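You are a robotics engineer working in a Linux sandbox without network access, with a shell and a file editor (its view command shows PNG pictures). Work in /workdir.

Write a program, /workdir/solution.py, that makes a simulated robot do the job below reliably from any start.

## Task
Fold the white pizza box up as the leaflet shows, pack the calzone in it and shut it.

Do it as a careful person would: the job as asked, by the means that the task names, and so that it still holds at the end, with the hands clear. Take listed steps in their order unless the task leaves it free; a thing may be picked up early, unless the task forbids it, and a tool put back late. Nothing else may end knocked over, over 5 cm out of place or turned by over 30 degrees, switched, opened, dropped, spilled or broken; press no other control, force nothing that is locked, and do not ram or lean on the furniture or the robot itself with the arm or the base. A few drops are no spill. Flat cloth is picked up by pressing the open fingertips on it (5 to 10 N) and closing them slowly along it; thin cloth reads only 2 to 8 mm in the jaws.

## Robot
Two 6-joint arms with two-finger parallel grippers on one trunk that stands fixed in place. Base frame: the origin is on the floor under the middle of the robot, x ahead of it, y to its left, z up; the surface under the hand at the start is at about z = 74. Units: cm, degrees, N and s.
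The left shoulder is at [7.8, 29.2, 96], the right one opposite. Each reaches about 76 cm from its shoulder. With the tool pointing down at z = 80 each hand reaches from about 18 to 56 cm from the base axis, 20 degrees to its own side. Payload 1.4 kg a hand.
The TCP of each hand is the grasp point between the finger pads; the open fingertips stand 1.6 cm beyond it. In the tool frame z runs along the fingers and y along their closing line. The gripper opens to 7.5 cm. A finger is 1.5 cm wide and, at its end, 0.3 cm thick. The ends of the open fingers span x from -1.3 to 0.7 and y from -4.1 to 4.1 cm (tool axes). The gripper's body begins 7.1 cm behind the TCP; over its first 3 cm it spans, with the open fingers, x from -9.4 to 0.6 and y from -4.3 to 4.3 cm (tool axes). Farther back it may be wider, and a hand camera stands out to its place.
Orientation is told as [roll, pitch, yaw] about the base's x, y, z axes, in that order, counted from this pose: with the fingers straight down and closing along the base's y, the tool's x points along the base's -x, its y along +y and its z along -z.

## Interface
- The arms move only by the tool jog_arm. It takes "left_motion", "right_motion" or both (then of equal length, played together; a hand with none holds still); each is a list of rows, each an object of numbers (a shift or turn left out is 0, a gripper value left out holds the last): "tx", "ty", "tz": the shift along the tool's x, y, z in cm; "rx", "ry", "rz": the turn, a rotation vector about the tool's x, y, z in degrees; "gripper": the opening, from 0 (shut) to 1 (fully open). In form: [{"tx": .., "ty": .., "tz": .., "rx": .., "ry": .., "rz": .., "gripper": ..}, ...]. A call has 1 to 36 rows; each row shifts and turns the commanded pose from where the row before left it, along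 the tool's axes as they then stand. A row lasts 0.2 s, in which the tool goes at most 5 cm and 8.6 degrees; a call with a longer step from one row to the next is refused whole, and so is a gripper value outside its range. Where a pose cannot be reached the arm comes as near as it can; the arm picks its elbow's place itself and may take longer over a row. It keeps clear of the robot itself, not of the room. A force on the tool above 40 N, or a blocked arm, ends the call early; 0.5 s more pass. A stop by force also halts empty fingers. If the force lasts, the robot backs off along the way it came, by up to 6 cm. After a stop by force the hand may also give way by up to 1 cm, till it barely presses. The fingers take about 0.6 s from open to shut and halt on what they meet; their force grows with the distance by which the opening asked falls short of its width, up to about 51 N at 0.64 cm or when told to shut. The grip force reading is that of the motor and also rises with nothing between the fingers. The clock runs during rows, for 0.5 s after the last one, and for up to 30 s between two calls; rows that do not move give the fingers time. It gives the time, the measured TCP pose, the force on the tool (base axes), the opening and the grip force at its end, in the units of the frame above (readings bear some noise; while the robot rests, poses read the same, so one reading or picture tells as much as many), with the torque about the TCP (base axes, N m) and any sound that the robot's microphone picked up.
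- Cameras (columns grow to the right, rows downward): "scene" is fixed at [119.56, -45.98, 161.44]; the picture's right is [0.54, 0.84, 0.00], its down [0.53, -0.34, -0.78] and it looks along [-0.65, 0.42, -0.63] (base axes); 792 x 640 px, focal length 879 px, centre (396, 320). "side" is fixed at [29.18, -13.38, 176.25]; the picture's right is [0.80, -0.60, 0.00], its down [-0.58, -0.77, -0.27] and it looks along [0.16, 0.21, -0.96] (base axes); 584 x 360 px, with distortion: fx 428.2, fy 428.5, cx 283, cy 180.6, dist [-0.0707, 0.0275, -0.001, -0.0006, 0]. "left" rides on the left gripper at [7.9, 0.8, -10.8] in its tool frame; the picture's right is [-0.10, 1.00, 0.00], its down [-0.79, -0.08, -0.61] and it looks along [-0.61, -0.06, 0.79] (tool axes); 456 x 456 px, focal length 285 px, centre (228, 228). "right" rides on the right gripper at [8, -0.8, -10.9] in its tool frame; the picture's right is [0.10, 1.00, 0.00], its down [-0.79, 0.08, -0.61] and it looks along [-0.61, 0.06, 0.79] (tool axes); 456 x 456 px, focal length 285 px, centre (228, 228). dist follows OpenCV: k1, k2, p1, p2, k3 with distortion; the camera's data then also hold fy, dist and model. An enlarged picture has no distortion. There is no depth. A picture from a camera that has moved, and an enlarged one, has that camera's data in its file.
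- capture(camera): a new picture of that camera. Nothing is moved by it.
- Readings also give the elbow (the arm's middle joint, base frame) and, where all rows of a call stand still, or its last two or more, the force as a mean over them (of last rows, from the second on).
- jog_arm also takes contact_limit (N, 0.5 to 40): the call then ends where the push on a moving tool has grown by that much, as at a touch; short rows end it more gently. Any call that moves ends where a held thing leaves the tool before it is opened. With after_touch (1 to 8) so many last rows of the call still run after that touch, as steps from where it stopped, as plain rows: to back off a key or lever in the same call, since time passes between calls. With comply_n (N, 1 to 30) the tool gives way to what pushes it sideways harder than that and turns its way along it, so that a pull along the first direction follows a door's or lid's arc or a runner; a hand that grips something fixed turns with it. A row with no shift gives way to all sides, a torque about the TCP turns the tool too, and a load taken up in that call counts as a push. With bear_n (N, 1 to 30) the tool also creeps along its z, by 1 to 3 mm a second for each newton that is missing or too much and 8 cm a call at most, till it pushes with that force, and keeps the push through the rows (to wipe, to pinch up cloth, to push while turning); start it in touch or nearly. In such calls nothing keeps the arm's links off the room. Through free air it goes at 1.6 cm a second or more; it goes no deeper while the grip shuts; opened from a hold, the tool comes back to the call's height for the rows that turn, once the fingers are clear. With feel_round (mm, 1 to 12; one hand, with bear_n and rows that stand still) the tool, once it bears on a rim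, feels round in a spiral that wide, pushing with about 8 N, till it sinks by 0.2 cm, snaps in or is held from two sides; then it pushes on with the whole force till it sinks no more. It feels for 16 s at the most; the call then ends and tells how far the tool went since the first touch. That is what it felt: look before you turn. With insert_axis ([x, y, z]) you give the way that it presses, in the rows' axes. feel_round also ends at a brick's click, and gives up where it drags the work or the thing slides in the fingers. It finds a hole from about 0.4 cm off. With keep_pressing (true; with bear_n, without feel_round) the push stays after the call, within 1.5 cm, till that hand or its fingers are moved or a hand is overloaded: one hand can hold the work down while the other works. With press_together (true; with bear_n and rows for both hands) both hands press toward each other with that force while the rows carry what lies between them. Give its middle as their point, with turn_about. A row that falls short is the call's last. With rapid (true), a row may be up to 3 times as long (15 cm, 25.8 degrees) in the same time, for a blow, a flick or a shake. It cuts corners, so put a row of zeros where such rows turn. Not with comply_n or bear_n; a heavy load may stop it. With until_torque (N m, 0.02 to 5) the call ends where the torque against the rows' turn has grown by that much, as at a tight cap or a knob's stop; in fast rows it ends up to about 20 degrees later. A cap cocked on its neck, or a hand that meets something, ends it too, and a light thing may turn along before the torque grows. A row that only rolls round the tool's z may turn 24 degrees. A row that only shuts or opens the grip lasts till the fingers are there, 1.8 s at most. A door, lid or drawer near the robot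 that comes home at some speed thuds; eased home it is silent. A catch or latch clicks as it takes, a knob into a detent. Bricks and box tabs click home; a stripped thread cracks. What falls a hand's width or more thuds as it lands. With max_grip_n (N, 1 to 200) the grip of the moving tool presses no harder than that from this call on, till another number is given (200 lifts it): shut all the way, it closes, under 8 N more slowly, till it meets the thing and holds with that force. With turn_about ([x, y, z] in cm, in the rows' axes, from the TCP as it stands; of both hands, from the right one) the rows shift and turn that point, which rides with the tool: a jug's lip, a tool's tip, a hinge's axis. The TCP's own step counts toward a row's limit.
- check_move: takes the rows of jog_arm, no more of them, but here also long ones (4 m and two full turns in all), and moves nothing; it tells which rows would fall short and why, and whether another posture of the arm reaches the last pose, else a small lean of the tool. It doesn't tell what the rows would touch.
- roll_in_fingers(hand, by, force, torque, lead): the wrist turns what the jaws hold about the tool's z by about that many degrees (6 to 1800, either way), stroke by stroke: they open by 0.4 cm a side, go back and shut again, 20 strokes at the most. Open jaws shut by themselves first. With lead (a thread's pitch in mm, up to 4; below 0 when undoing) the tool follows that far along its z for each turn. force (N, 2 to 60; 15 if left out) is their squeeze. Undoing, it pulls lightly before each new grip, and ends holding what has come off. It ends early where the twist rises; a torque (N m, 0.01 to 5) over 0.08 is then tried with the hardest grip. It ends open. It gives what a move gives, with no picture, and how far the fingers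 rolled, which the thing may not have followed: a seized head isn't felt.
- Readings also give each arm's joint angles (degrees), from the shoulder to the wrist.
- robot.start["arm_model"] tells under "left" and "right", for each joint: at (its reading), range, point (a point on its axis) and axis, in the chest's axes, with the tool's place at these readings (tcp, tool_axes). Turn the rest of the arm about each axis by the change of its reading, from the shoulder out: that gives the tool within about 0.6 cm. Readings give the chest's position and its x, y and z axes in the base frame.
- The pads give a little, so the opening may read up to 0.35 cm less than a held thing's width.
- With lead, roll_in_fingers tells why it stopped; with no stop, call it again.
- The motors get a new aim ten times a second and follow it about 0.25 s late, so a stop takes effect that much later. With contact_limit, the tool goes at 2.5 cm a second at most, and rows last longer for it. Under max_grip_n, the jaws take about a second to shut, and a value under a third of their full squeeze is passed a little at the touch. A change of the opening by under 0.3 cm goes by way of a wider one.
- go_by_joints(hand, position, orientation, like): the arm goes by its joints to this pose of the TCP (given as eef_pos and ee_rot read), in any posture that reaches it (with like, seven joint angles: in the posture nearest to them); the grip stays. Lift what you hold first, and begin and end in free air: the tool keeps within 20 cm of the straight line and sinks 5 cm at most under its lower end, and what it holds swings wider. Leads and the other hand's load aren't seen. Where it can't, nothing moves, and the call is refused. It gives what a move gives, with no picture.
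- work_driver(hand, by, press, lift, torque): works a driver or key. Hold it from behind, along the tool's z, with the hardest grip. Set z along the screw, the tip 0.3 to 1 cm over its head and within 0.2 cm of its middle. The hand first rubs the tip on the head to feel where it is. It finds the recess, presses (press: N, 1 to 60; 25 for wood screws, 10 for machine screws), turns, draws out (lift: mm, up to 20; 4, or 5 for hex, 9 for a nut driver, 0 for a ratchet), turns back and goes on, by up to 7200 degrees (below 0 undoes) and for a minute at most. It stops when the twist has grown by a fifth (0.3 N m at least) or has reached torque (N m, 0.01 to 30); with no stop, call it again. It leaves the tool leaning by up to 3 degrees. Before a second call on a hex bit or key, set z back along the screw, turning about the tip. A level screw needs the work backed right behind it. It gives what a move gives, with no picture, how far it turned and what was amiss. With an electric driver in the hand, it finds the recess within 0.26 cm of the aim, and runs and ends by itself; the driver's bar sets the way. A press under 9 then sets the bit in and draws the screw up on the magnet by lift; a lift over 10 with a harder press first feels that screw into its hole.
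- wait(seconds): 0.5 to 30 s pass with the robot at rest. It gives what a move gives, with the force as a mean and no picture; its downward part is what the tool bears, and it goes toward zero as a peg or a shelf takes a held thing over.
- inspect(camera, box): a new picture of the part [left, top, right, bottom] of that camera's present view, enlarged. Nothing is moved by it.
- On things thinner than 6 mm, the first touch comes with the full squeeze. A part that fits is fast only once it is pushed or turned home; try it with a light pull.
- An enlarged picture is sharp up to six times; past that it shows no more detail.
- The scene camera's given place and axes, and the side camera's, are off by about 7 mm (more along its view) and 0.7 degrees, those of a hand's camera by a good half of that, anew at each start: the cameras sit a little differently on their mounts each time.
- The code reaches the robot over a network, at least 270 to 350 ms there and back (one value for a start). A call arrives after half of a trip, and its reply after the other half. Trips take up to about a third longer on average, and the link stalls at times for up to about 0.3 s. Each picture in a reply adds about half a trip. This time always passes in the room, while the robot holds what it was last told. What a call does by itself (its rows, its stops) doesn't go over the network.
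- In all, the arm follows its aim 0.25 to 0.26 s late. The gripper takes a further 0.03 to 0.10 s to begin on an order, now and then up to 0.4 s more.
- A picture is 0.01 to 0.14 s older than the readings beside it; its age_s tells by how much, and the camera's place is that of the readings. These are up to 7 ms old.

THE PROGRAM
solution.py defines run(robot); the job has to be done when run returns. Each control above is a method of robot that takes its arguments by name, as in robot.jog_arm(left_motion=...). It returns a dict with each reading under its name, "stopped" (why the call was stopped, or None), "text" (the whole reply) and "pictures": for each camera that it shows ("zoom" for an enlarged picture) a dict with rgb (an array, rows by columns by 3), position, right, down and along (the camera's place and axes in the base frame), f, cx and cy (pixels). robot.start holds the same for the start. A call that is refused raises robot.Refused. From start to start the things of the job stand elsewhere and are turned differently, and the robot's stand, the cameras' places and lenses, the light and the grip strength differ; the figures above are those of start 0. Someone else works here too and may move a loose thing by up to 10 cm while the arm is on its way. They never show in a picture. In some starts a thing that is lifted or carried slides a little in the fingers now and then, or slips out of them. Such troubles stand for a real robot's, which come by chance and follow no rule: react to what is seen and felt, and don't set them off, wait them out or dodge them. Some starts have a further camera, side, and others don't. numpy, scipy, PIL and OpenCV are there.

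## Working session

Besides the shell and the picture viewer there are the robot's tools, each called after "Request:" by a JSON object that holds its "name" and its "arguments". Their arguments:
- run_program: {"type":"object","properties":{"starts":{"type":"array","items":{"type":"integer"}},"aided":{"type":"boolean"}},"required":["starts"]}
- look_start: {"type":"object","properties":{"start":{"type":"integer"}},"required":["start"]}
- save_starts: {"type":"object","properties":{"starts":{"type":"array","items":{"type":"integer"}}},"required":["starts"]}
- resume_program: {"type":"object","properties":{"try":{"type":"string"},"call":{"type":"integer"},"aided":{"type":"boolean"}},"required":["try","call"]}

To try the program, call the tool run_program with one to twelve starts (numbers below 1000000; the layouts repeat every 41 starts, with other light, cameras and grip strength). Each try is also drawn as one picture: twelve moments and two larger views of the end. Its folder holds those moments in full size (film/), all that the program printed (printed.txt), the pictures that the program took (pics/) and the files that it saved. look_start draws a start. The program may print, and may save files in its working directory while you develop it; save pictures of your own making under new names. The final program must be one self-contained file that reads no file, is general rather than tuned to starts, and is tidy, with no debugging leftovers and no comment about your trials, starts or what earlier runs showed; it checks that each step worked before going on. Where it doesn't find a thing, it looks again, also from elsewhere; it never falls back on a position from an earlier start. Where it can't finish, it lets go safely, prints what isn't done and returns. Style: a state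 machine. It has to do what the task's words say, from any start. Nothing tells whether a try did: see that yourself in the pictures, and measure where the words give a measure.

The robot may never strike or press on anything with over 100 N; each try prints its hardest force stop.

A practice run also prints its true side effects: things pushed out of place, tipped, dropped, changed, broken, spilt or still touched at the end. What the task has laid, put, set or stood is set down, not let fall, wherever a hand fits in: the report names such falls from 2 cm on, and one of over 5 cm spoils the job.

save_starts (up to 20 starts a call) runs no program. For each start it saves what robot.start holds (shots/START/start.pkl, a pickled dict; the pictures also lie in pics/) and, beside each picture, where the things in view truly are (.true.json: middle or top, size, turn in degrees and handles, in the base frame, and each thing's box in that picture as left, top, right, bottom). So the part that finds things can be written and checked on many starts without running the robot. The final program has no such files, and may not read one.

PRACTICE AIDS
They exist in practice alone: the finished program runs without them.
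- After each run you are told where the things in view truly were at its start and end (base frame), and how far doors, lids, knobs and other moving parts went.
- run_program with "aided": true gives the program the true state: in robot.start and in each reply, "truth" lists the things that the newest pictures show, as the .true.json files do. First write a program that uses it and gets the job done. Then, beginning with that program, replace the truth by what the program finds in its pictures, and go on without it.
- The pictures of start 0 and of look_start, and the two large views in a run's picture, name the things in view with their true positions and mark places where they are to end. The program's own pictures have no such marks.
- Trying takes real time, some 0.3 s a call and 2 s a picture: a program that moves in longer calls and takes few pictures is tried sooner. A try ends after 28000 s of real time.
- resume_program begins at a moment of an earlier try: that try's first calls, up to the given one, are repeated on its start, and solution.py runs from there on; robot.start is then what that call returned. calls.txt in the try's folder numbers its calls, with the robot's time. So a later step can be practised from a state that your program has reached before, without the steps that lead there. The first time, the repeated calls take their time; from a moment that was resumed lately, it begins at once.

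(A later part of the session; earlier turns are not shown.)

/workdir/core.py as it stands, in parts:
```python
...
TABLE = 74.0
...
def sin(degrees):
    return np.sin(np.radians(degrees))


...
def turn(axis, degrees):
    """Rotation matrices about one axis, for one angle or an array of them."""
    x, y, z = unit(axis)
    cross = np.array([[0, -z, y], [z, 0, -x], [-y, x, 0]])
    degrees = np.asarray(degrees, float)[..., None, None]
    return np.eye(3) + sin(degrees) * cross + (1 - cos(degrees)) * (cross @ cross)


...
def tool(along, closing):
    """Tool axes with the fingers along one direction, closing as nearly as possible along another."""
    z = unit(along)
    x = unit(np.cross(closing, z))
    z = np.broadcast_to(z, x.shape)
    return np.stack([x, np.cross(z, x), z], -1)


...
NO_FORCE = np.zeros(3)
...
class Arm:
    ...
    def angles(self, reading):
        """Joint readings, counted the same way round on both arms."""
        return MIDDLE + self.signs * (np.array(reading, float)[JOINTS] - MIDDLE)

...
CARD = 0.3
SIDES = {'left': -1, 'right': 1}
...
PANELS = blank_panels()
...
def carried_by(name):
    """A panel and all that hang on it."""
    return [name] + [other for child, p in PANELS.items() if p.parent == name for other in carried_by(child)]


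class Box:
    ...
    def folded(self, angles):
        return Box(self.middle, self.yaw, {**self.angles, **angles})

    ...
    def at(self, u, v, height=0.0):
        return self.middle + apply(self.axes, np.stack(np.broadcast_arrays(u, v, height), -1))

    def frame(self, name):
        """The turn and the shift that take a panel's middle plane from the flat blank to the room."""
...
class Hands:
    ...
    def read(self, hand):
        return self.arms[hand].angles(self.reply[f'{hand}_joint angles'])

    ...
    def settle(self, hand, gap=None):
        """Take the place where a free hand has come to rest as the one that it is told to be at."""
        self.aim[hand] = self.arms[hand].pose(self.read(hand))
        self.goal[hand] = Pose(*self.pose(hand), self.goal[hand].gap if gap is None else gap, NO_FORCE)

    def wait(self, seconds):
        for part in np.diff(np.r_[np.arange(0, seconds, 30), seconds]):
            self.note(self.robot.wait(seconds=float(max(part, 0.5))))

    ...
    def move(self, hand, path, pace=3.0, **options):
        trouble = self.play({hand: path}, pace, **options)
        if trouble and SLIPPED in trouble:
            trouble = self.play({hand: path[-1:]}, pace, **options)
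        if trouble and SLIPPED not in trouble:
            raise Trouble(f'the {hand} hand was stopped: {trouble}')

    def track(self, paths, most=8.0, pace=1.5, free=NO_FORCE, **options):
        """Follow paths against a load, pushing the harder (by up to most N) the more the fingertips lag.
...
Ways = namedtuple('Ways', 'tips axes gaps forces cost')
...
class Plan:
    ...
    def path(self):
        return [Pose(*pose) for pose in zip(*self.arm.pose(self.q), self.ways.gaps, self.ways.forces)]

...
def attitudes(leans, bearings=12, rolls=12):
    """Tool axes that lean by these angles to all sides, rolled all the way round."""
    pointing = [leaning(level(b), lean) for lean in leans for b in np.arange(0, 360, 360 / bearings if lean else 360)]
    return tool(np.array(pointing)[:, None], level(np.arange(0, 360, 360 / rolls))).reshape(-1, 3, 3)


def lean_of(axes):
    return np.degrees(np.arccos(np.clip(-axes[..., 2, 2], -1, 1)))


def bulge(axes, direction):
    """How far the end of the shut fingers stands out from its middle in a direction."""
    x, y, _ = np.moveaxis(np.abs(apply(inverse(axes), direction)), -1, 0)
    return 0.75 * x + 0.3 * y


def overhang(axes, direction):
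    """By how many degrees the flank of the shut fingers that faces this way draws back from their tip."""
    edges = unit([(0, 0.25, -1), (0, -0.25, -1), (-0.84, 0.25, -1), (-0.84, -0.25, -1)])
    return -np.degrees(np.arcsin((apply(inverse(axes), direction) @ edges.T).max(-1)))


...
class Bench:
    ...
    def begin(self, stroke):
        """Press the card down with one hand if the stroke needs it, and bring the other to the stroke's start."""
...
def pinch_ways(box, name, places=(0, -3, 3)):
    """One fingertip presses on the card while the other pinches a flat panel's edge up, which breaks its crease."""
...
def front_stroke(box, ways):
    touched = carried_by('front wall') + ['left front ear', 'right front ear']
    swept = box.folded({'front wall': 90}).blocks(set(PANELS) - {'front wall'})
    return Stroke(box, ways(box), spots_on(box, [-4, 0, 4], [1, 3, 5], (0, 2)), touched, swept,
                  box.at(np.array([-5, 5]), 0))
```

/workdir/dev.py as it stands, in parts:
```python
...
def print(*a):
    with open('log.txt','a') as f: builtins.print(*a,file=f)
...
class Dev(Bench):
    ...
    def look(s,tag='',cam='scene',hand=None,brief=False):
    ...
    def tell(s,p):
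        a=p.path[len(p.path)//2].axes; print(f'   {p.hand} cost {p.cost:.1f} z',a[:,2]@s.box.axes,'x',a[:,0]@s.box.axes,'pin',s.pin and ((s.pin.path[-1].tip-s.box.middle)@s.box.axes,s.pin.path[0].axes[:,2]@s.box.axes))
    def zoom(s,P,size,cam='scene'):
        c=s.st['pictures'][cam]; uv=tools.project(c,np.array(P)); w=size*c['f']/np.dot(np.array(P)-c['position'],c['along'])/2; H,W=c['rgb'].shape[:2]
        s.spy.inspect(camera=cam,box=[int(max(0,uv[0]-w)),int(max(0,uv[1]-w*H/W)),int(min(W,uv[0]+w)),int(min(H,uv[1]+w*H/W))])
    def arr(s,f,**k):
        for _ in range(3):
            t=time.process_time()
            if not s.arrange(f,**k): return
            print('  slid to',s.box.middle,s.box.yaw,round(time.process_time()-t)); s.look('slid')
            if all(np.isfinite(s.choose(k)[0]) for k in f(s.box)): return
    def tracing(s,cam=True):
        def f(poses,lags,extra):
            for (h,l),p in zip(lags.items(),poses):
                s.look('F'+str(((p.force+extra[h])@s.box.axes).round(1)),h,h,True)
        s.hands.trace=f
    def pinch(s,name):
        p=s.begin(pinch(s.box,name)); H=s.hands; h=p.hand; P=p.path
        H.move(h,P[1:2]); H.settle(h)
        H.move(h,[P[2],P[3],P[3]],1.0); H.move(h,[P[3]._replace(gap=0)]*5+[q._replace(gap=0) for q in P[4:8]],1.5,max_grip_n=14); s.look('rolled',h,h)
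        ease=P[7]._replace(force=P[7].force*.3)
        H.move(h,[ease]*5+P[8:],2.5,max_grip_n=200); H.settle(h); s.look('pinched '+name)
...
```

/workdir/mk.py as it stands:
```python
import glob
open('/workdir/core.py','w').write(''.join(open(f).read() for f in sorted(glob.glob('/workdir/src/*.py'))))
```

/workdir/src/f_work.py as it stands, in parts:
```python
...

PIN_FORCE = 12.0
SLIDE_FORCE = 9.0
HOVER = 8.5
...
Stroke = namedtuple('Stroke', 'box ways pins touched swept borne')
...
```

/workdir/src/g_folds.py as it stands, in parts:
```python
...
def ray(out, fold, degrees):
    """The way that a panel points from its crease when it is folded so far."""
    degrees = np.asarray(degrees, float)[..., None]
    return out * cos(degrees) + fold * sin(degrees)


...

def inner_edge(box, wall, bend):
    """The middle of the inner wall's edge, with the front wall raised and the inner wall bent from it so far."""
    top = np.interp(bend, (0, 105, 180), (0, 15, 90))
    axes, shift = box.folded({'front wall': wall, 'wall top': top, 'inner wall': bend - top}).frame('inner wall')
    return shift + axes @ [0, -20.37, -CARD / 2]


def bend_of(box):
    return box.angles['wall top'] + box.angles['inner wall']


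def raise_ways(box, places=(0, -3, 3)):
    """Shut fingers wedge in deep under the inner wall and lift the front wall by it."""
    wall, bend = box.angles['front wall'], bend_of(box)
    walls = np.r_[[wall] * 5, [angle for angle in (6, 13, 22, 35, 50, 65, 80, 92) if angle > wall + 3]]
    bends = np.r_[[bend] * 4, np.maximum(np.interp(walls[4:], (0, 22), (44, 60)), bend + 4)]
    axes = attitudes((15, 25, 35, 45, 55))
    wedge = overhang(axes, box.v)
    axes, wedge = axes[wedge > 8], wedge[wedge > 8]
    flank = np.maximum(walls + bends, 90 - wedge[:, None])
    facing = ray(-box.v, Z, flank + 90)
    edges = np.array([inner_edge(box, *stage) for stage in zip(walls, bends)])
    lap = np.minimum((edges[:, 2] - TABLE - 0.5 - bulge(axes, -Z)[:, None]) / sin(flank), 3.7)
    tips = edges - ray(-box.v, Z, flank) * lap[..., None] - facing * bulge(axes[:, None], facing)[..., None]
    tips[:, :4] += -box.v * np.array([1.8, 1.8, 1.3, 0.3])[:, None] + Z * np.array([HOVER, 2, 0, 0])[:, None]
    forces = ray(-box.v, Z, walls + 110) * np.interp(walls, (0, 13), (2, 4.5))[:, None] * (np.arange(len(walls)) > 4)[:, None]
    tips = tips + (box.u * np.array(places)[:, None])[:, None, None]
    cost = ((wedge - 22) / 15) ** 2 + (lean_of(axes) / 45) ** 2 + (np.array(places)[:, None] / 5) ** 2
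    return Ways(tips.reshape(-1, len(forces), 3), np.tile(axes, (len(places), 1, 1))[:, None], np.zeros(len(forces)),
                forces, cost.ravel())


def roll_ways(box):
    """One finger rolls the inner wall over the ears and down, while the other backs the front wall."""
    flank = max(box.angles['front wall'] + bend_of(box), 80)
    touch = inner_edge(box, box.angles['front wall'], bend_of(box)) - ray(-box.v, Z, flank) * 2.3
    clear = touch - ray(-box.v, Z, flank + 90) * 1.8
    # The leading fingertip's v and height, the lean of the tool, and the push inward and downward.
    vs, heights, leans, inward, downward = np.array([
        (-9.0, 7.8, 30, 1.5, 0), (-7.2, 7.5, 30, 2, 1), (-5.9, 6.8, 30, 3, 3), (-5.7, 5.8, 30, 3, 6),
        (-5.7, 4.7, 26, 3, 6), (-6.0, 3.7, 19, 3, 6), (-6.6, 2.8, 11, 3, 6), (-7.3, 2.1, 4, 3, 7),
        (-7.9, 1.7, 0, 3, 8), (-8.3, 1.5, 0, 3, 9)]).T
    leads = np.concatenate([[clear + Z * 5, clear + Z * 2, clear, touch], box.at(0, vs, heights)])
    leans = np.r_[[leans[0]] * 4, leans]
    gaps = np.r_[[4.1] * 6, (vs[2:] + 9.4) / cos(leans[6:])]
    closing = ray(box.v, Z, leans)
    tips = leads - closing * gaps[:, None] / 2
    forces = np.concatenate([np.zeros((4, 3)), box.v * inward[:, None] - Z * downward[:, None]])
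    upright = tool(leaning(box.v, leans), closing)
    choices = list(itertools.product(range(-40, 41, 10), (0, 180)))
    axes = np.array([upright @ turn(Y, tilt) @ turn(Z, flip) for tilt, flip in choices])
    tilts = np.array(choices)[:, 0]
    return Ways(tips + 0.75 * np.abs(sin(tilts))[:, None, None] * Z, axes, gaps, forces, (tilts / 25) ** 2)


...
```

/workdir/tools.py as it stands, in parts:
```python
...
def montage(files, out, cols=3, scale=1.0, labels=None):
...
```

```bash
cd /workdir; cat > solution.py <<'E'
import sys; sys.path.insert(0,'/workdir')
from dev import *
def run(robot):
    b=Dev(robot); H=b.hands
    try:
        for k in range(2):
            st=pinch(b.box,'inner wall')._replace(ways=pinch_ways(b.box,'inner wall',(0,)))
            w=st.ways; st=st._replace(ways=w._replace(tips=w.tips+b.box.v*(0.45+.6*k),forces=w.forces*25/18))
            p=b.begin(st); h=p.hand; P=p.path; b.tell(p)
            H.move(h,P[1:2]); H.settle(h)
            H.move(h,[P[2],P[3],P[3]],1.0); H.move(h,[P[3]._replace(gap=0)]*5,max_grip_n=9)
            H.move(h,[q._replace(gap=0) for q in P[4:7]],1.5,max_grip_n=9); b.look('rolled',h,h)
            H.wait(10)
            ease=P[6]._replace(force=P[6].force*.3)
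            H.move(h,[ease]*5+[ease._replace(tip=ease.tip+Z*2.5,force=NO_FORCE),P[-1]],2.5,max_grip_n=200); H.settle(h); b.look('pinched')
        p=b.begin(front_stroke(b.box,raise_ways)); P=p.path; h=p.hand; b.tell(p); b.tracing()
        H.move(h,P[1:2]); H.settle(h); H.move(h,P[2:5],1.0); H.track({h:P[5:]}); H.wait(10); g=H.goal[h]._replace(force=NO_FORCE); B=b.box
        H.move(h,[g._replace(tip=g.tip+Z*1.5-B.v*1),g._replace(tip=g.tip+Z*3-B.v*4),g._replace(tip=g.tip+Z*3-B.v*8)],1.5); H.settle(h); b.look('raised')
        p=b.begin(front_stroke(b.box,roll_ways)); P=p.path; h=p.hand; b.tell(p); b.look('at start')
        H.move(h,P[1:2]); H.settle(h); H.move(h,P[2:4],1.0)
        H.track({h:P[4:]},7,max_grip_n=20)
        H.move(h,[H.goal[h]._replace(gap=0)]*5,max_grip_n=30); b.look('squeezed',h,h); b.zoom(b.box.at(0,-8,3),24)
        H.move(h,[P[-1]._replace(gap=3,force=NO_FORCE)]*3+[P[-1]._replace(gap=3,force=NO_FORCE,tip=P[-1].tip+Z*9)]); H.settle(h); b.look('done'); b.zoom(b.box.at(0,-8,3),24)
    except Trouble as e: print('TROUBLE',e)
E
```

```text
(no output)
```

Request:
{"name": "run_program", "arguments": {"starts": [22], "aided": true}}

```text
start 22: the program ran to its end; ended at 63 s after 19 calls; force stops 0; side effects: none; picture: runs/053_start22/film.png
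truly, at the start (base frame, cm): white pizza box middle [38.5, 2.6, 74.1], turned 48.0 degrees; calzone middle [62.6, -18.0, 76.7], turned -144.0 degrees; white pizza box inside top [38.4, 2.7, 74.3], turned 48.0 degrees; white pizza box back wall middle [29.8, 10.5, 74.1], turned to -0.0 degrees (shut 90.0, open 0.0); white pizza box right back ear middle [37.4, 18.9, 74.1], turned to 0.0 degrees (shut 90.0, open 0.0); white pizza box lid middle [21.4, 18.1, 74.1], turned to 0.0 degrees (shut 90.0, open 0.0); white pizza box right lid wing middle [28.1, 26.0, 74.1], turned to 0.0 degrees (shut 90.0, open 0.0); white pizza box left back ear middle [22.2, 2.1, 74.1], turned to 0.0 degrees (shut 90.0, open 0.0); white pizza box right side middle [46.1, 11.0, 74.1], turned to 0.0 degrees (shut 90.0, open 0.0); white pizza box left lid wing middle [14.2, 10.7, 74.1], turned to 0.0 degrees (shut 90.0, open 0.0); white pizza box left side middle [30.9, -5.8, 74.1], turned to 0.0 degrees (shut 90.0, open 0.0); white pizza box left front ear middle [39.6, -13.7, 74.1], turned to -0.0 degrees (shut 90.0, open 0.0); white pizza box lid flap middle [13.4, 25.4, 74.1], turned to 0.0 degrees (shut 90.0, open 0.0); white pizza box front wall middle [47.3, -5.4, 74.1], turned to -0.0 degrees (shut 90.0, open 0.0); white pizza box right front ear middle [54.8, 3.1, 74.1], turned to -0.0 degrees (shut 90.0, open 0.0); white pizza box wall top middle [49.5, -7.4, 74.1], turned to -0.0 degrees (shut 90.0, open 0.0)
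truly, at the end (base frame, cm): white pizza box middle [38.6, 2.3, 74.2], turned 47.0 degrees; calzone middle [62.6, -18.0, 76.7], turned -144.0 degrees; white pizza box inside top [38.5, 2.5, 74.3], turned 47.0 degrees; white pizza box inner wall middle [51.5, -9.5, 75.3], turned to 17.6 degrees (shut 90.0, open 0.0); white pizza box wall top middle [49.5, -7.7, 74.2], turned to 7.2 degrees (shut 90.0, open 0.0); white pizza box front wall middle [47.3, -5.7, 74.2], turned to -0.0 degrees (shut 90.0, open 0.0); white pizza box left front ear middle [39.6, -13.9, 74.2], turned to 0.0 degrees (shut 90.0, open 0.0); serving board middle [62.6, -17.9, 74.6], turned 126.0 degrees; white pizza box right front ear middle [54.9, 2.7, 74.2], turned to 0.0 degrees (shut 90.0, open 0.0); white pizza box back wall middle [29.9, 10.4, 74.2], turned to -0.0 degrees (shut 90.0, open 0.0); white pizza box right back ear middle [37.6, 18.6, 74.2], turned to 0.0 degrees (shut 90.0, open 0.0); white pizza box lid middle [21.6, 18.0, 74.1], turned to 0.0 degrees (shut 90.0, open 0.0); white pizza box left side middle [31.0, -6.0, 74.2], turned to 0.0 degrees (shut 90.0, open 0.0); white pizza box right side middle [46.3, 10.7, 74.2], turned to 0.0 degrees (shut 90.0, open 0.0); white pizza box right lid wing middle [28.3, 25.8, 74.1], turned to -0.0 degrees (shut 90.0, open 0.0); white pizza box left back ear middle [22.3, 2.0, 74.2], turned to 0.0 degrees (shut 90.0, open 0.0)
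truly, parts that move: white pizza box back wall turns from 90 (shut) to 0 (open) degrees: -0 at the start, -0 to -0 on the way, -0 at the end; white pizza box right back ear turns from 90 (shut) to 0 (open) degrees: 0 at the start, 0 to 0 on the way, 0 at the end; white pizza box lid turns from 90 (shut) to 0 (open) degrees: 0 at the start, 0 to 0 on the way, 0 at the end; white pizza box right lid wing turns from 90 (shut) to 0 (open) degrees: 0 at the start, 0 to 0 on the way, -0 at the end; white pizza box left back ear turns from 90 (shut) to 0 (open) degrees: 0 at the start, 0 to 0 on the way, 0 at the end; white pizza box right side turns from 90 (shut) to 0 (open) degrees: 0 at the start, 0 to 0 on the way, 0 at the end; white pizza box left lid wing turns from 90 (shut) to 0 (open) degrees: 0 at the start, 0 to 0 on the way, 0 at the end; white pizza box left side turns from 90 (shut) to 0 (open) degrees: 0 at the start, 0 to 0 on the way, 0 at the end
```

```bash
cd /workdir; ./lg
```

```text
/workdir/runs/053_start22
#1 t0   box(38.5,2.6,47.7,0) 
   right cost 0.6 z [ 0.34 -0.24 -0.91] x [-0.94 -0.09 -0.33] pin None
#7 t17 rolled r tip(-1.4 -15.8 0.8) goal(0.0 -16.2 2.3) F(-1 0 27) g6.45 box(38.8,2.3,47.7,0) wt=19 iw=22
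#10 t32 pinched  box(38.8,2.3,47.7,0) wt=6 iw=8
   right cost 0.6 z [ 0.34 -0.24 -0.91] x [-0.94 -0.12 -0.32] pin None
#16 t48 rolled r tip(-1.5 -15.4 1.0) goal(0.1 -16.0 2.5) F(-2 -1 26) g6.48 box(38.7,2.4,47.4,0) wt=23 iw=34
#19 t63 pinched  box(38.6,2.3,47.2,0) wt=7 iw=18
TROUBLE the arms do not reach there
```

```bash
cd /workdir; python3 - <<'E'
s=open('src/g_folds.py').read()
a=s.index('def inner_edge'); b=s.index('def bend_of')
s=s[:a]+'''def seat_ways(box, name):
    """The jaws take an ear and push it down to the base, which draws its side wall upright."""
    side = PANELS[name].parent
    stops = [box.folded({side: angle}) for angle in [box.angles[side]] * 3 + [91] * 4]
    spot = PANELS[name].hinge + PANELS[side].out * 3.3 + PANELS[name].out * 4.0
    tips = np.array([shift + axes @ spot for axes, shift in (stop.frame(name) for stop in stops)])
    tips += Z * np.array([HOVER - 2.5, 0, 0, 0, 0, 0, HOVER - 2.5])[:, None]
    across = box.frame(name)[0][:, 2]
    choices = list(itertools.product(range(-40, 41, 10), (-15, 0, 15), (1, -1)))
    axes = np.array([tool(-Z, across * flip) @ turn(Y, tilt) @ turn(X, lean) for tilt, lean, flip in choices])
    cost = np.array([(tilt / 30) ** 2 + (lean / 12) ** 2 for tilt, lean, _ in choices])
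    return Ways(np.tile(tips, (len(axes), 1, 1)), axes[:, None], np.array([3, 3, 0, 0, 0, 2.5, 2.5]),
                -Z * np.array([0, 0, 0, 7, 0, 0, 0])[:, None], cost)


def inner_edge(box, wall, top, inner):
    """The middle of the inner wall's edge, with the three front creases folded so far."""
    axes, shift = box.folded({'front wall': wall, 'wall top': top, 'inner wall': inner}).frame('inner wall')
    return shift + axes @ [0, -20.37, -CARD / 2]


'''+s[b:]
a=s.index('def raise_ways'); b=s.index('def roll_ways')
s=s[:a]+'''def raise_ways(box, places=(0, -3, 3)):
    """Shut fingers wedge in deep under the inner wall and lift the front wall by it.

    Then they push on close to the wall top, so that its crease is the one that gives.
    """
    wall, top, inner = (box.angles[name] for name in carried_by('front wall'))
    stages = [(wall, top, inner)] * 4 + [(wall, top + 5, max(inner + 5, 39 - top))]
    stages += [(angle, top + 10, max(inner + 10, np.interp(angle, (0, 22), (34, 50)) - top))
               for angle in (6, 13, 22, 35, 50, 65, 80, 92) if angle > wall + 3]
    lifted = len(stages)
    stages += [(92, angle, stages[-1][2]) for angle in np.linspace(stages[-1][1], 102 - stages[-1][2], 5)[1:]]
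    walls, slopes = np.array(stages)[:, 0], np.sum(stages, 1)
    axes = attitudes((15, 25, 35, 45, 55))
    wedge = overhang(axes, box.v)
    axes, wedge = axes[wedge > 8], wedge[wedge > 8]
    flank = np.maximum(slopes, 90 - wedge[:, None])
    facing = ray(-box.v, Z, flank + 90)
    edges = np.array([inner_edge(box, *stage) for stage in stages])
    lap = (edges[:, 2] - TABLE - 0.5 - bulge(axes, -Z)[:, None]) / sin(np.minimum(flank, 90))
    tips = edges - ray(-box.v, Z, flank) * np.minimum(lap, 4.0)[..., None]
    tips -= facing * bulge(axes[:, None], facing)[..., None]
    tips[:, :4] += -box.v * np.array([1.8, 1.8, 1.3, 0.3])[:, None] + Z * np.array([HOVER, 2, 0, 0])[:, None]
    forces = ray(-box.v, Z, walls + 110) * np.interp(walls, (0, 13), (2, 4.5))[:, None]
    forces[:5], forces[lifted:] = 0, ray(-box.v, Z, slopes[lifted:] + 80) * np.array([10, 13, 14, 14])[:, None]
    tips = tips + (box.u * np.array(places)[:, None])[:, None, None]
    cost = ((wedge - 22) / 15) ** 2 + (lean_of(axes) / 45) ** 2 + (np.array(places)[:, None] / 5) ** 2
    return Ways(tips.reshape(-1, len(forces), 3), np.tile(axes, (len(places), 1, 1))[:, None], np.zeros(len(forces)),
                forces, cost.ravel())


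'''+s[b:]
s=s.replace("inner_edge(box, box.angles['front wall'], bend_of(box))","inner_edge(box, *(box.angles[name] for name in carried_by('front wall')))")
s+='''

def seat(box, side):
    return Stroke(box, seat_ways(box, f'{side} front ear'), None, carried_by(f'{side} side'), (), box.at(np.array([-5, 5]), -8))
'''
open('src/g_folds.py','w').write(s)
E
sed -i 's/^PIN_FORCE = 12.0/PIN_FORCE = 16.0/' src/f_work.py
python3 mk.py
cat > solution.py <<'E'
import sys; sys.path.insert(0,'/workdir')
from dev import *
def run(robot):
    b=Dev(robot,base=338); H=b.hands
    try:
        for side in SIDES:
            b.arr(lambda box:[seat(box,side)])
            p=b.begin(seat(b.box,side)); h=p.hand; P=p.path; b.tell(p)
            H.move(h,P[1:2],2); H.move(h,[P[2]]*5,max_grip_n=20); b.look('gripped',h,h); H.move(h,[P[3]]*5,1); b.look('pushed',h,h); H.wait(5)
            H.move(h,[P[4]]*2+[P[5]]*4+P[6:],2); H.settle(h); b.look('seated')
        b.arr(lambda box:[front_stroke(box,raise_ways),front_stroke(box.folded({'front wall':52}),roll_ways)])
        p=b.begin(front_stroke(b.box,raise_ways)); P=p.path; h=p.hand; b.tell(p); 
        H.move(h,P[1:2]); H.settle(h); H.move(h,P[2:5],1.0); H.track({h:P[5:-4]}); b.look('up',h,h); b.tracing(); H.track({h:P[-4:]}); H.wait(10); g=H.goal[h]._replace(force=NO_FORCE); B=b.box
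        H.move(h,[g._replace(tip=g.tip+Z*1.5-B.v*1),g._replace(tip=g.tip+Z*3-B.v*4),g._replace(tip=g.tip+Z*3-B.v*8)],1.5); H.settle(h); b.look('raised')
        p=b.begin(front_stroke(b.box,roll_ways)); P=p.path; h=p.hand; b.tell(p); b.look('at start')
        H.move(h,P[1:2]); H.settle(h); H.move(h,P[2:4],1.0)
        H.track({h:P[4:]},7,free=b.box.v,max_grip_n=20)
        H.move(h,[H.goal[h]._replace(gap=0)]*5,max_grip_n=30); b.look('squeezed',h,h); b.zoom(b.box.at(0,-8,3),24)
        H.move(h,[P[-1]._replace(gap=3,force=NO_FORCE)]*3+[P[-1]._replace(gap=3,force=NO_FORCE,tip=P[-1].tip+Z*9)]); H.settle(h); b.look('done'); b.zoom(b.box.at(0,-8,3),24)
    except Trouble as e: print('TROUBLE',e)
E
```

```text
(no output)
```

Request:
{"name": "resume_program", "arguments": {"try": "040_start22", "call": 338, "aided": true}}

```text
start 22: the program ran to its end; ended at 926 s after 101 calls; force stops 0; side effects: takeout box is still touched; picture: runs/054_start22/film.png
truly, at the start (base frame, cm): white pizza box middle [38.5, 2.6, 74.1], turned 48.0 degrees; calzone middle [62.6, -18.0, 76.7], turned -144.0 degrees; white pizza box inside top [38.4, 2.7, 74.3], turned 48.0 degrees; white pizza box back wall middle [29.8, 10.5, 74.1], turned to -0.0 degrees (shut 90.0, open 0.0); white pizza box right back ear middle [37.4, 18.9, 74.1], turned to 0.0 degrees (shut 90.0, open 0.0); white pizza box lid middle [21.4, 18.1, 74.1], turned to 0.0 degrees (shut 90.0, open 0.0); white pizza box right lid wing middle [28.1, 26.0, 74.1], turned to 0.0 degrees (shut 90.0, open 0.0); white pizza box left back ear middle [22.2, 2.1, 74.1], turned to 0.0 degrees (shut 90.0, open 0.0); white pizza box right side middle [46.1, 11.0, 74.1], turned to 0.0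 degrees (shut 90.0, open 0.0); white pizza box left lid wing middle [14.2, 10.7, 74.1], turned to 0.0 degrees (shut 90.0, open 0.0); white pizza box left side middle [30.9, -5.8, 74.1], turned to 0.0 degrees (shut 90.0, open 0.0); white pizza box left front ear middle [39.6, -13.7, 74.1], turned to -0.0 degrees (shut 90.0, open 0.0); white pizza box lid flap middle [13.4, 25.4, 74.1], turned to 0.0 degrees (shut 90.0, open 0.0); white pizza box front wall middle [47.3, -5.4, 74.1], turned to -0.0 degrees (shut 90.0, open 0.0); white pizza box right front ear middle [54.8, 3.1, 74.1], turned to -0.0 degrees (shut 90.0, open 0.0); white pizza box wall top middle [49.5, -7.4, 74.1], turned to -0.0 degrees (shut 90.0, open 0.0)
truly, at the end (base frame, cm): white pizza box middle [37.9, 4.0, 74.1], turned 39.0 degrees; calzone middle [62.6, -18.0, 76.7], turned -144.0 degrees; white pizza box inside top [37.8, 4.1, 74.3], turned 39.0 degrees; white pizza box inner wall middle [44.3, -3.8, 80.5], turned to 47.4 degrees (shut 90.0, open 0.0); white pizza box left back ear middle [28.0, 7.1, 76.8], turned to 91.7 degrees (shut 90.0, open 0.0); white pizza box wall top middle [45.7, -5.6, 78.7], turned to 46.5 degrees (shut 90.0, open 0.0); white pizza box back wall middle [30.5, 13.2, 74.2], turned to 0.2 degrees (shut 90.0, open 0.0); white pizza box right side middle [44.7, 9.5, 76.8], turned to 89.0 degrees (shut 90.0, open 0.0); white pizza box left side middle [31.2, -1.5, 76.8], turned to 89.0 degrees (shut 90.0, open 0.0); white pizza box front wall middle [44.8, -4.4, 76.3], turned to 52.6 degrees (shut 90.0, open 0.0); white pizza box left front ear middle [39.1, -6.5, 76.9], turned to 89.4 degrees (shut 90.0, open 0.0); white pizza box right front ear middle [48.0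, 0.8, 76.9], turned to 89.4 degrees (shut 90.0, open 0.0); white pizza box lid middle [23.4, 21.9, 74.2], turned to -0.2 degrees (shut 90.0, open 0.0); white pizza box right lid wing middle [31.1, 28.7, 74.2], turned to 0.1 degrees (shut 90.0, open 0.0); white pizza box left lid wing middle [15.2, 15.7, 74.2], turned to 0.1 degrees (shut 90.0, open 0.0); serving board middle [62.6, -17.9, 74.6], turned 126.0 degrees
truly, parts that move: white pizza box back wall turns from 90 (shut) to 0 (open) degrees: -0 at the start, -0.1 to 0.2 on the way, 0.2 at the end; white pizza box right back ear turns from 90 (shut) to 0 (open) degrees: 0 at the start, 0 to 95.6 on the way, 95.5 at the end; white pizza box lid turns from 90 (shut) to 0 (open) degrees: 0 at the start, -0.2 to 0.1 on the way, -0.2 at the end; white pizza box right lid wing turns from 90 (shut) to 0 (open) degrees: 0 at the start, 0 to 0.1 on the way, 0.1 at the end; white pizza box left back ear turns from 90 (shut) to 0 (open) degrees: 0 at the start, 0 to 92 on the way, 91.7 at the end; white pizza box right side turns from 90 (shut) to 0 (open) degrees: 0 at the start, 0 to 89 on the way, 89 at the end; white pizza box left lid wing turns from 90 (shut) to 0 (open) degrees: 0 at the start, 0 to 0.1 on the way, 0.1 at the end; white pizza box left side turns from 90 (shut) to 0 (open) degrees: 0 at the start, 0 to 89 on the way, 89 at the end
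```

```bash
cd /workdir; ./lg
```

```text
/workdir/runs/054_start22
#339 t775   box(38.1,3.8,39.4,0) wt=3 iw=26 ls=84 lfe=93 lbe=92 rs=85 rfe=93 rbe=96
   right cost 0.0 z [ 0.  0. -1.] x [-1.   -0.05  0.  ] pin None
#344 t786 gripped r tip(-4.7 -8.7 3.7) goal(-4.9 -8.8 3.8) F(-1 -1 0) g0.24 box(38.0,3.9,39.0,0) wt=3 iw=26 ls=85 lfe=93 lbe=92 rs=85 rfe=93 rbe=96
#346 t789 pushed r tip(-4.7 -8.7 3.6) goal(-4.5 -8.8 3.4) F(-1 1 8) g0.24 box(38.0,3.9,39.0,0) wt=3 iw=26 ls=86 lfe=93 lbe=92 rs=85 rfe=93 rbe=96
#349 t799 seated  box(38.0,3.9,39.0,0) wt=3 iw=26 ls=86 lfe=94 lbe=92 rs=85 rfe=93 rbe=96
   right cost 0.4 z [ 0.34 -0.02 -0.94] x [-0.94  0.05 -0.34] pin None
#353 t806 gripped r tip(5.3 -8.7 4.0) goal(5.0 -8.7 3.8) F(2 -0 -0) g0.24 box(37.9,3.9,39.0,0) wt=3 iw=26 ls=86 lfe=94 lbe=92 rs=85 rfe=94 rbe=96
#355 t809 pushed r tip(5.0 -8.6 3.8) goal(4.6 -8.6 3.4) F(0 0 9) g0.24 box(38.0,3.9,39.0,0) wt=3 iw=26 ls=86 lfe=94 lbe=92 rs=86 rfe=94 rbe=96
#358 t818 seated  box(38.0,3.9,39.0,0) wt=3 iw=26 ls=86 lfe=94 lbe=92 rs=87 rfe=93 rbe=96
   right cost 0.9 z [ 0.27  0.33 -0.91] x [0.15 0.92 0.37] pin (array([-0. ,  3. ,  0.3]), array([ 0.,  0., -1.]))
#380 t852 up r tip(-3.3 -8.1 7.0) goal(-3.0 -7.8 7.0) F(2 -3 2) g0.0 box(38.0,3.9,39.0,0) fw=91 wt=10 iw=40 ls=86 lfe=93 lbe=92 rs=87 rfe=93 rbe=96
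#382 F[ 0.6  4.9 -8.7] tip [-3.4 -7.8  6.4] lag [0.5 0.1 0.3] wt=17 iw=51 lfe=94 rfe=97 
#384 F[ 1.3  5.2 -8.6] tip [-3.4 -7.7  6.4] lag [0.5 0.1 0.3] lfe=97 rfe=99 
#386 F[ 1.8  5.3 -8.4] tip [-3.4 -7.7  6.4] lag [0.5 0.  0.3] lfe=99 rfe=101 
#388 F[  2.6   5.2 -12.2] tip [-3.4 -7.7  6.3] lag [0.5 0.3 0.2] wt=20 lfe=100 rfe=103 
#390 F[  3.3   5.6 -12.3] tip [-3.4 -7.6  6.3] lag [0.4 0.1 0.2] wt=23 lfe=104 rfe=107 
#392 F[  4.3   4.2 -14.3] tip [-3.3 -7.7  6.2] lag [0.4 0.4 0.2] wt=26 
#394 F[  4.7   4.6 -14. ] tip [-3.4 -7.5  6. ] lag [0.5 0.2 0.4] wt=40 iw=50 rfe=108 
#396 F[  4.7   4.4 -12.9] tip [-3.3 -7.3  5.8] lag [ 0.4 -0.   0.6] wt=53 iw=46 
#398 F[  5.4   2.7 -13. ] tip [-3.3 -7.5  5.8] lag [0.4 0.4 0.3] iw=45 
#400 F[  5.9   3.3 -13. ] tip [-3.3 -7.4  5.8] lag [0.4 0.3 0.3] wt=55 iw=44 
#402 F[  6.3   3.8 -13.1] tip [-3.3 -7.4  5.8] lag [0.3 0.3 0.3] wt=56 iw=43 
#405 t884 raised  box(38.0,4.0,39.0,0) fw=52 wt=32 iw=28 ls=86 lfe=94 lbe=92 rs=86 rfe=93 rbe=96
   right cost 0.6 z [ 0.34  0.47 -0.81] x [-0.94  0.17 -0.3 ] pin (array([-0.  ,  3.  ,  0.47]), array([ 0.04, -0.34, -0.94]))
#411 t897 at start  box(38.0,4.0,39.0,0) fw=52 wt=32 iw=28 ls=86 lfe=94 lbe=92 rs=86 rfe=93 rbe=96
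#415 F[-0.   1.5  0.7] tip [ -0.2 -10.3   6.7] lag [ 0.2 -0.4  0.4] fw=72 wt=36 iw=30 
#417 F[-0.   2.   0.5] tip [-0.3 -8.4  6.3] lag [ 0.3 -0.6  0.5] fw=87 
#419 F[ 0.3  3.  -1.2] tip [-0.3 -7.4  5.8] lag [ 0.4 -0.3  0.3] fw=91 wt=40 iw=34 rfe=95 
#421 F[ 0.9  3.  -4.7] tip [-0.2 -7.3  5. ] lag [ 0.3 -0.3 -0.1] wt=46 iw=40 
#423 F[ 1.3  3.  -4.8] tip [-0.2 -7.4  3.9] lag [ 0.3 -0.2  0.1] wt=57 iw=51 
#425 F[ 1.6  3.  -5. ] tip [-0.1 -7.5  3.4] lag [ 0.1 -0.3 -0. ] wt=65 iw=60 
#427 F[ 1.7  3.  -5.1] tip [ 0.  -7.8  2.8] lag [ 0.1 -0.3  0. ] wt=75 iw=68 ls=88 lfe=93 rs=88 rfe=93 
#429 F[ 1.5  3.  -5.7] tip [ 0.1 -8.1  2.1] lag [ 0.  -0.3  0.1] wt=86 iw=74 ls=89 lfe=91 rs=89 rfe=91 
#431 F[ 1.6  3.  -6.9] tip [ 0.  -8.2  2. ] lag [ 0.  -0.5 -0. ] wt=84 iw=80 lfe=90 rfe=90 
#433 F[ 2.1  3.  -8.9] tip [ 0.1 -8.2  2. ] lag [ 0.  -0.7 -0.3]  
#435 t921 squeezed r tip(0.1 -8.2 2.0) goal(0.1 -8.9 1.8) F(-4 -3 11) g1.78 box(37.9,4.0,39.0,0) fw=90 wt=81 iw=84 ls=89 lfe=90 lbe=92 rs=89 rfe=90 rbe=96
#438 t924 done  box(37.9,4.0,39.0,0) fw=53 wt=46 iw=47 ls=89 lfe=89 lbe=92 rs=89 rfe=89 rbe=96
```

```bash
cd /workdir; cat > solution.py <<'E'
import sys; sys.path.insert(0,'/workdir')
from dev import *
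def run(robot):
    b=Dev(robot,base=435); H=b.hands; h='right'
    try:
        g=H.goal[h]._replace(gap=0); H.goal[h]=g
        H.move(h,[g._replace(force=Z*9)]*5,max_grip_n=30); b.look('eased',h,h)
        H.settle(h); g=H.goal[h]
        H.move(h,[g]*5,max_grip_n=50); b.look('hard',h,h)
        H.move(h,[g._replace(force=Z*4)]*5,max_grip_n=200); b.look('up',h,h)
        H.move(h,[g._replace(force=-Z*6)]*5,max_grip_n=200); b.look('down',h,h); b.zoom(b.box.at(0,-8,3),24)
        H.move(h,[g._replace(gap=3)]*4+[g._replace(gap=3,tip=g.tip+Z*9)]); H.settle(h); b.look('done'); b.zoom(b.box.at(0,-8,3),24)
    except Trouble as e: print('TROUBLE',e)
E
```

```text
(no output)
```

Request:
{"name": "resume_program", "arguments": {"try": "054_start22", "call": 435, "aided": true}}

```text
start 22: the program ran to its end; ended at 937 s after 13 calls; force stops 0; side effects: takeout box is still touched; picture: runs/055_start22/film.png
truly, at the start (base frame, cm): white pizza box middle [38.5, 2.6, 74.1], turned 48.0 degrees; calzone middle [62.6, -18.0, 76.7], turned -144.0 degrees; white pizza box inside top [38.4, 2.7, 74.3], turned 48.0 degrees; white pizza box back wall middle [29.8, 10.5, 74.1], turned to -0.0 degrees (shut 90.0, open 0.0); white pizza box right back ear middle [37.4, 18.9, 74.1], turned to 0.0 degrees (shut 90.0, open 0.0); white pizza box lid middle [21.4, 18.1, 74.1], turned to 0.0 degrees (shut 90.0, open 0.0); white pizza box right lid wing middle [28.1, 26.0, 74.1], turned to 0.0 degrees (shut 90.0, open 0.0); white pizza box left back ear middle [22.2, 2.1, 74.1], turned to 0.0 degrees (shut 90.0, open 0.0); white pizza box right side middle [46.1, 11.0, 74.1], turned to 0.0 degrees (shut 90.0, open 0.0); white pizza box left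 lid wing middle [14.2, 10.7, 74.1], turned to 0.0 degrees (shut 90.0, open 0.0); white pizza box left side middle [30.9, -5.8, 74.1], turned to 0.0 degrees (shut 90.0, open 0.0); white pizza box left front ear middle [39.6, -13.7, 74.1], turned to -0.0 degrees (shut 90.0, open 0.0); white pizza box lid flap middle [13.4, 25.4, 74.1], turned to 0.0 degrees (shut 90.0, open 0.0); white pizza box front wall middle [47.3, -5.4, 74.1], turned to -0.0 degrees (shut 90.0, open 0.0); white pizza box right front ear middle [54.8, 3.1, 74.1], turned to -0.0 degrees (shut 90.0, open 0.0); white pizza box wall top middle [49.5, -7.4, 74.1], turned to -0.0 degrees (shut 90.0, open 0.0)
truly, at the end (base frame, cm): white pizza box middle [37.9, 4.1, 74.1], turned 39.0 degrees; calzone middle [62.6, -18.0, 76.7], turned -144.0 degrees; white pizza box inside top [37.8, 4.2, 74.3], turned 39.0 degrees; white pizza box inner wall middle [44.1, -3.5, 79.8], turned to 64.5 degrees (shut 90.0, open 0.0); white pizza box left back ear middle [28.0, 7.2, 76.8], turned to 91.7 degrees (shut 90.0, open 0.0); white pizza box back wall middle [30.5, 13.2, 74.2], turned to 0.2 degrees (shut 90.0, open 0.0); white pizza box wall top middle [45.7, -5.5, 78.7], turned to 46.6 degrees (shut 90.0, open 0.0); white pizza box right side middle [44.7, 9.6, 76.8], turned to 89.0 degrees (shut 90.0, open 0.0); white pizza box left side middle [31.2, -1.5, 76.8], turned to 89.0 degrees (shut 90.0, open 0.0); white pizza box front wall middle [44.8, -4.3, 76.3], turned to 52.6 degrees (shut 90.0, open 0.0); white pizza box left front ear middle [39.1, -6.4, 76.9], turned to 89.5 degrees (shut 90.0, open 0.0); white pizza box right front ear middle [48.0, 0.9, 76.9], turned to 89.5 degrees (shut 90.0,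 open 0.0); white pizza box lid middle [23.3, 22.0, 74.2], turned to -0.2 degrees (shut 90.0, open 0.0); white pizza box right lid wing middle [31.1, 28.7, 74.2], turned to 0.1 degrees (shut 90.0, open 0.0); white pizza box left lid wing middle [15.1, 15.7, 74.2], turned to 0.1 degrees (shut 90.0, open 0.0); serving board middle [62.6, -17.9, 74.6], turned 126.0 degrees
truly, parts that move: white pizza box back wall turns from 90 (shut) to 0 (open) degrees: -0 at the start, -0.1 to 0.2 on the way, 0.2 at the end; white pizza box right back ear turns from 90 (shut) to 0 (open) degrees: 0 at the start, 0 to 95.6 on the way, 95.5 at the end; white pizza box lid turns from 90 (shut) to 0 (open) degrees: 0 at the start, -0.2 to 0.1 on the way, -0.2 at the end; white pizza box right lid wing turns from 90 (shut) to 0 (open) degrees: 0 at the start, 0 to 0.1 on the way, 0.1 at the end; white pizza box left back ear turns from 90 (shut) to 0 (open) degrees: 0 at the start, 0 to 92 on the way, 91.7 at the end; white pizza box right side turns from 90 (shut) to 0 (open) degrees: 0 at the start, 0 to 89 on the way, 89 at the end; white pizza box left lid wing turns from 90 (shut) to 0 (open) degrees: 0 at the start, 0 to 0.1 on the way, 0.1 at the end; white pizza box left side turns from 90 (shut) to 0 (open) degrees: 0 at the start, 0 to 89 on the way, 89 at the end
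```

```bash
cd /workdir; ./lg
```

```text
/workdir/runs/055_start22
#436 t921   box(37.9,4.0,39.0,0) fw=90 wt=81 iw=84 ls=89 lfe=90 lbe=92 rs=89 rfe=90 rbe=96
#438 t924 eased r tip(0.2 -8.3 2.1) goal(0.1 -8.2 2.0) F(-4 -3 3) g1.59 box(37.9,4.0,39.0,0) fw=90 wt=76 iw=92 ls=89 lfe=90 lbe=92 rs=89 rfe=90 rbe=96
#440 t926 hard r tip(0.1 -8.6 2.1) goal(0.2 -8.3 2.1) F(-3 -2 2) g0.84 box(37.9,4.0,39.0,0) fw=90 wt=70 iw=110 ls=89 lfe=90 lbe=92 rs=89 rfe=90 rbe=96
#442 t929 up r tip(0.2 -8.6 2.1) goal(0.2 -8.3 2.1) F(-3 -2 -2) g0.84 box(37.9,4.0,39.0,0) fw=90 wt=70 iw=110 ls=89 lfe=90 lbe=92 rs=89 rfe=90 rbe=96
#444 t932 down r tip(0.1 -8.7 2.0) goal(0.2 -8.3 2.1) F(-5 -3 8) g0.84 box(37.9,4.0,39.0,0) fw=90 wt=70 iw=110 ls=89 lfe=90 lbe=92 rs=89 rfe=90 rbe=96
#447 t936 done  box(37.9,4.1,39.2,0) fw=53 wt=47 iw=64 ls=89 lfe=90 lbe=92 rs=89 rfe=90 rbe=96
```

```bash
cd /workdir; python3 - <<'E'
from tools import *
d='runs/055_start22/pics/'
f=sorted(glob.glob(d+'*.png')); print(f)
f=[x for x in f if 'zoom' in x]+[x for x in f if 'right' in x][-3:-1]
montage(f,'v/m.png',2,0.9,[x[-13:-4] for x in f])
E
```

```text
['runs/055_start22/pics/490_right.png', 'runs/055_start22/pics/491_scene.png', 'runs/055_start22/pics/493_right.png', 'runs/055_start22/pics/495_right.png', 'runs/055_start22/pics/497_right.png', 'runs/055_start22/pics/499_right.png', 'runs/055_start22/pics/500_zoom.png', 'runs/055_start22/pics/502_scene.png', 'runs/055_start22/pics/503_zoom.png']
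```

View /workdir/v/m.png

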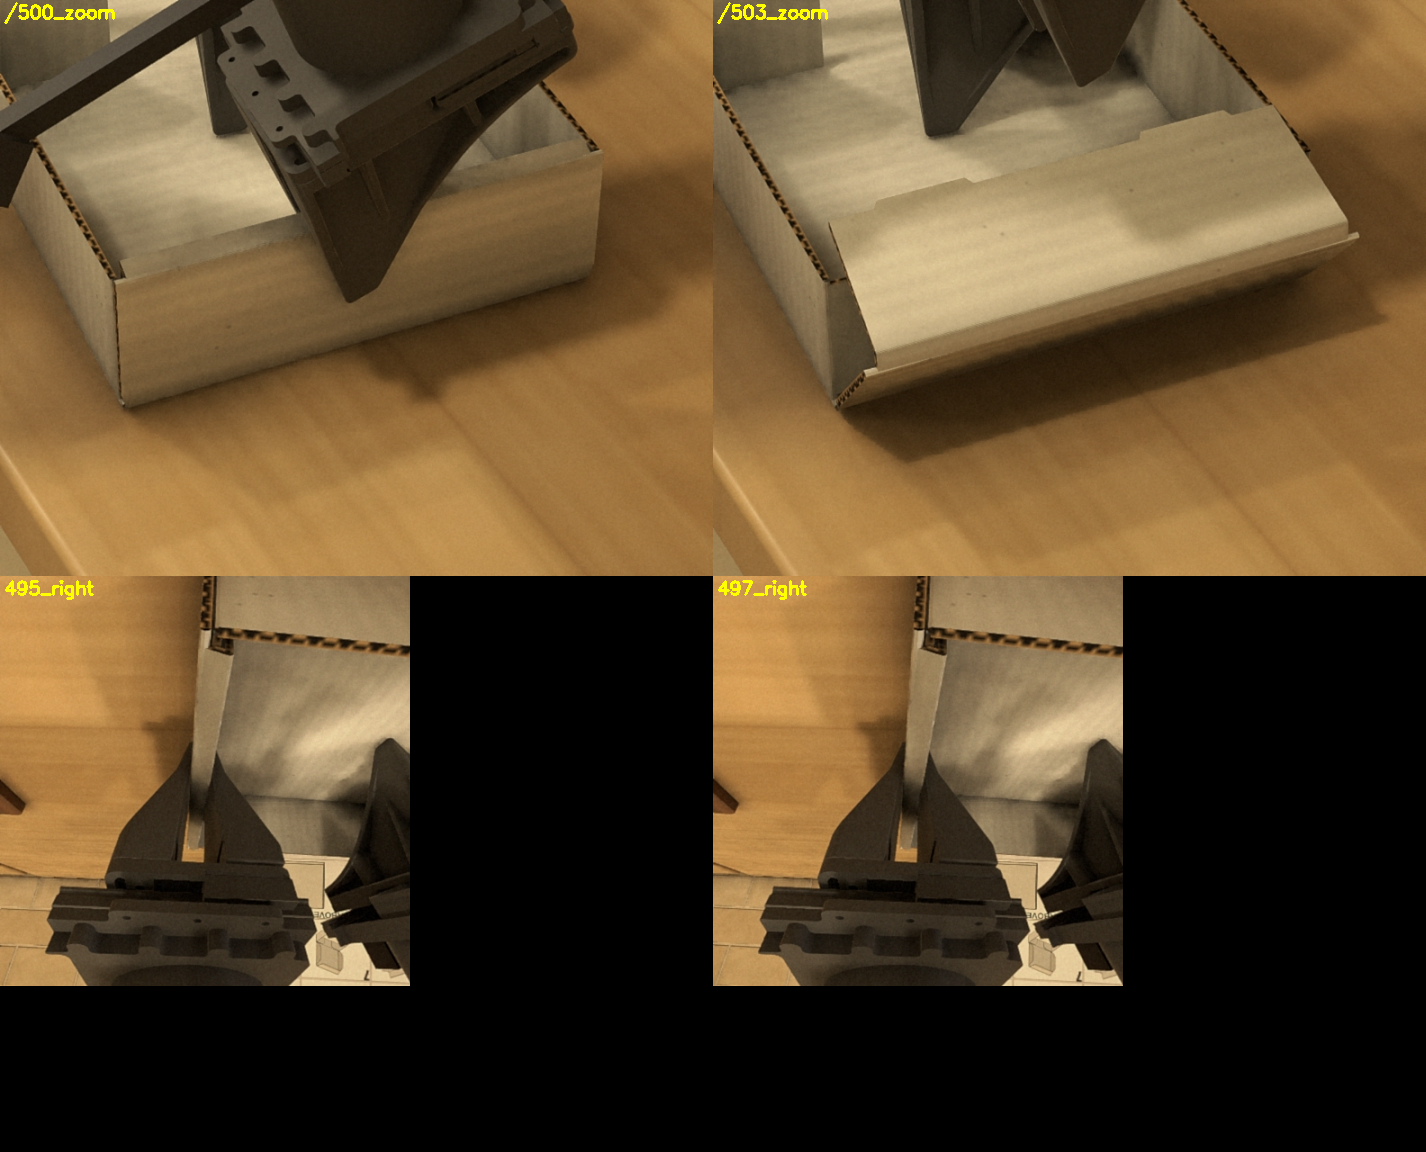

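```bash
cd /workdir; cat > solution.py <<'E'
import sys; sys.path.insert(0,'/workdir')
from dev import *
def run(robot):
    b=Dev(robot,base=442); H=b.hands; h='right'
    try:
        g=H.goal[h]._replace(gap=0); H.goal[h]=g
        for n in (25,15,10,7,5):
            H.move(h,[g._replace(force=-Z*4)]*6,max_grip_n=n); b.look(f'grip {n} {H.reply["right_grasp_force"]}',h,h)
            H.move(h,[g._replace(force=-Z*14)]*4,max_grip_n=n); b.look(f'  down',h,h)
        H.move(h,[g._replace(gap=3)]*4+[g._replace(gap=3,tip=g.tip+Z*9)]); H.settle(h); b.look('done'); b.zoom(b.box.at(0,-8,3),24)
    except Trouble as e: print('TROUBLE',e)
E
```

```text
(no output)
```

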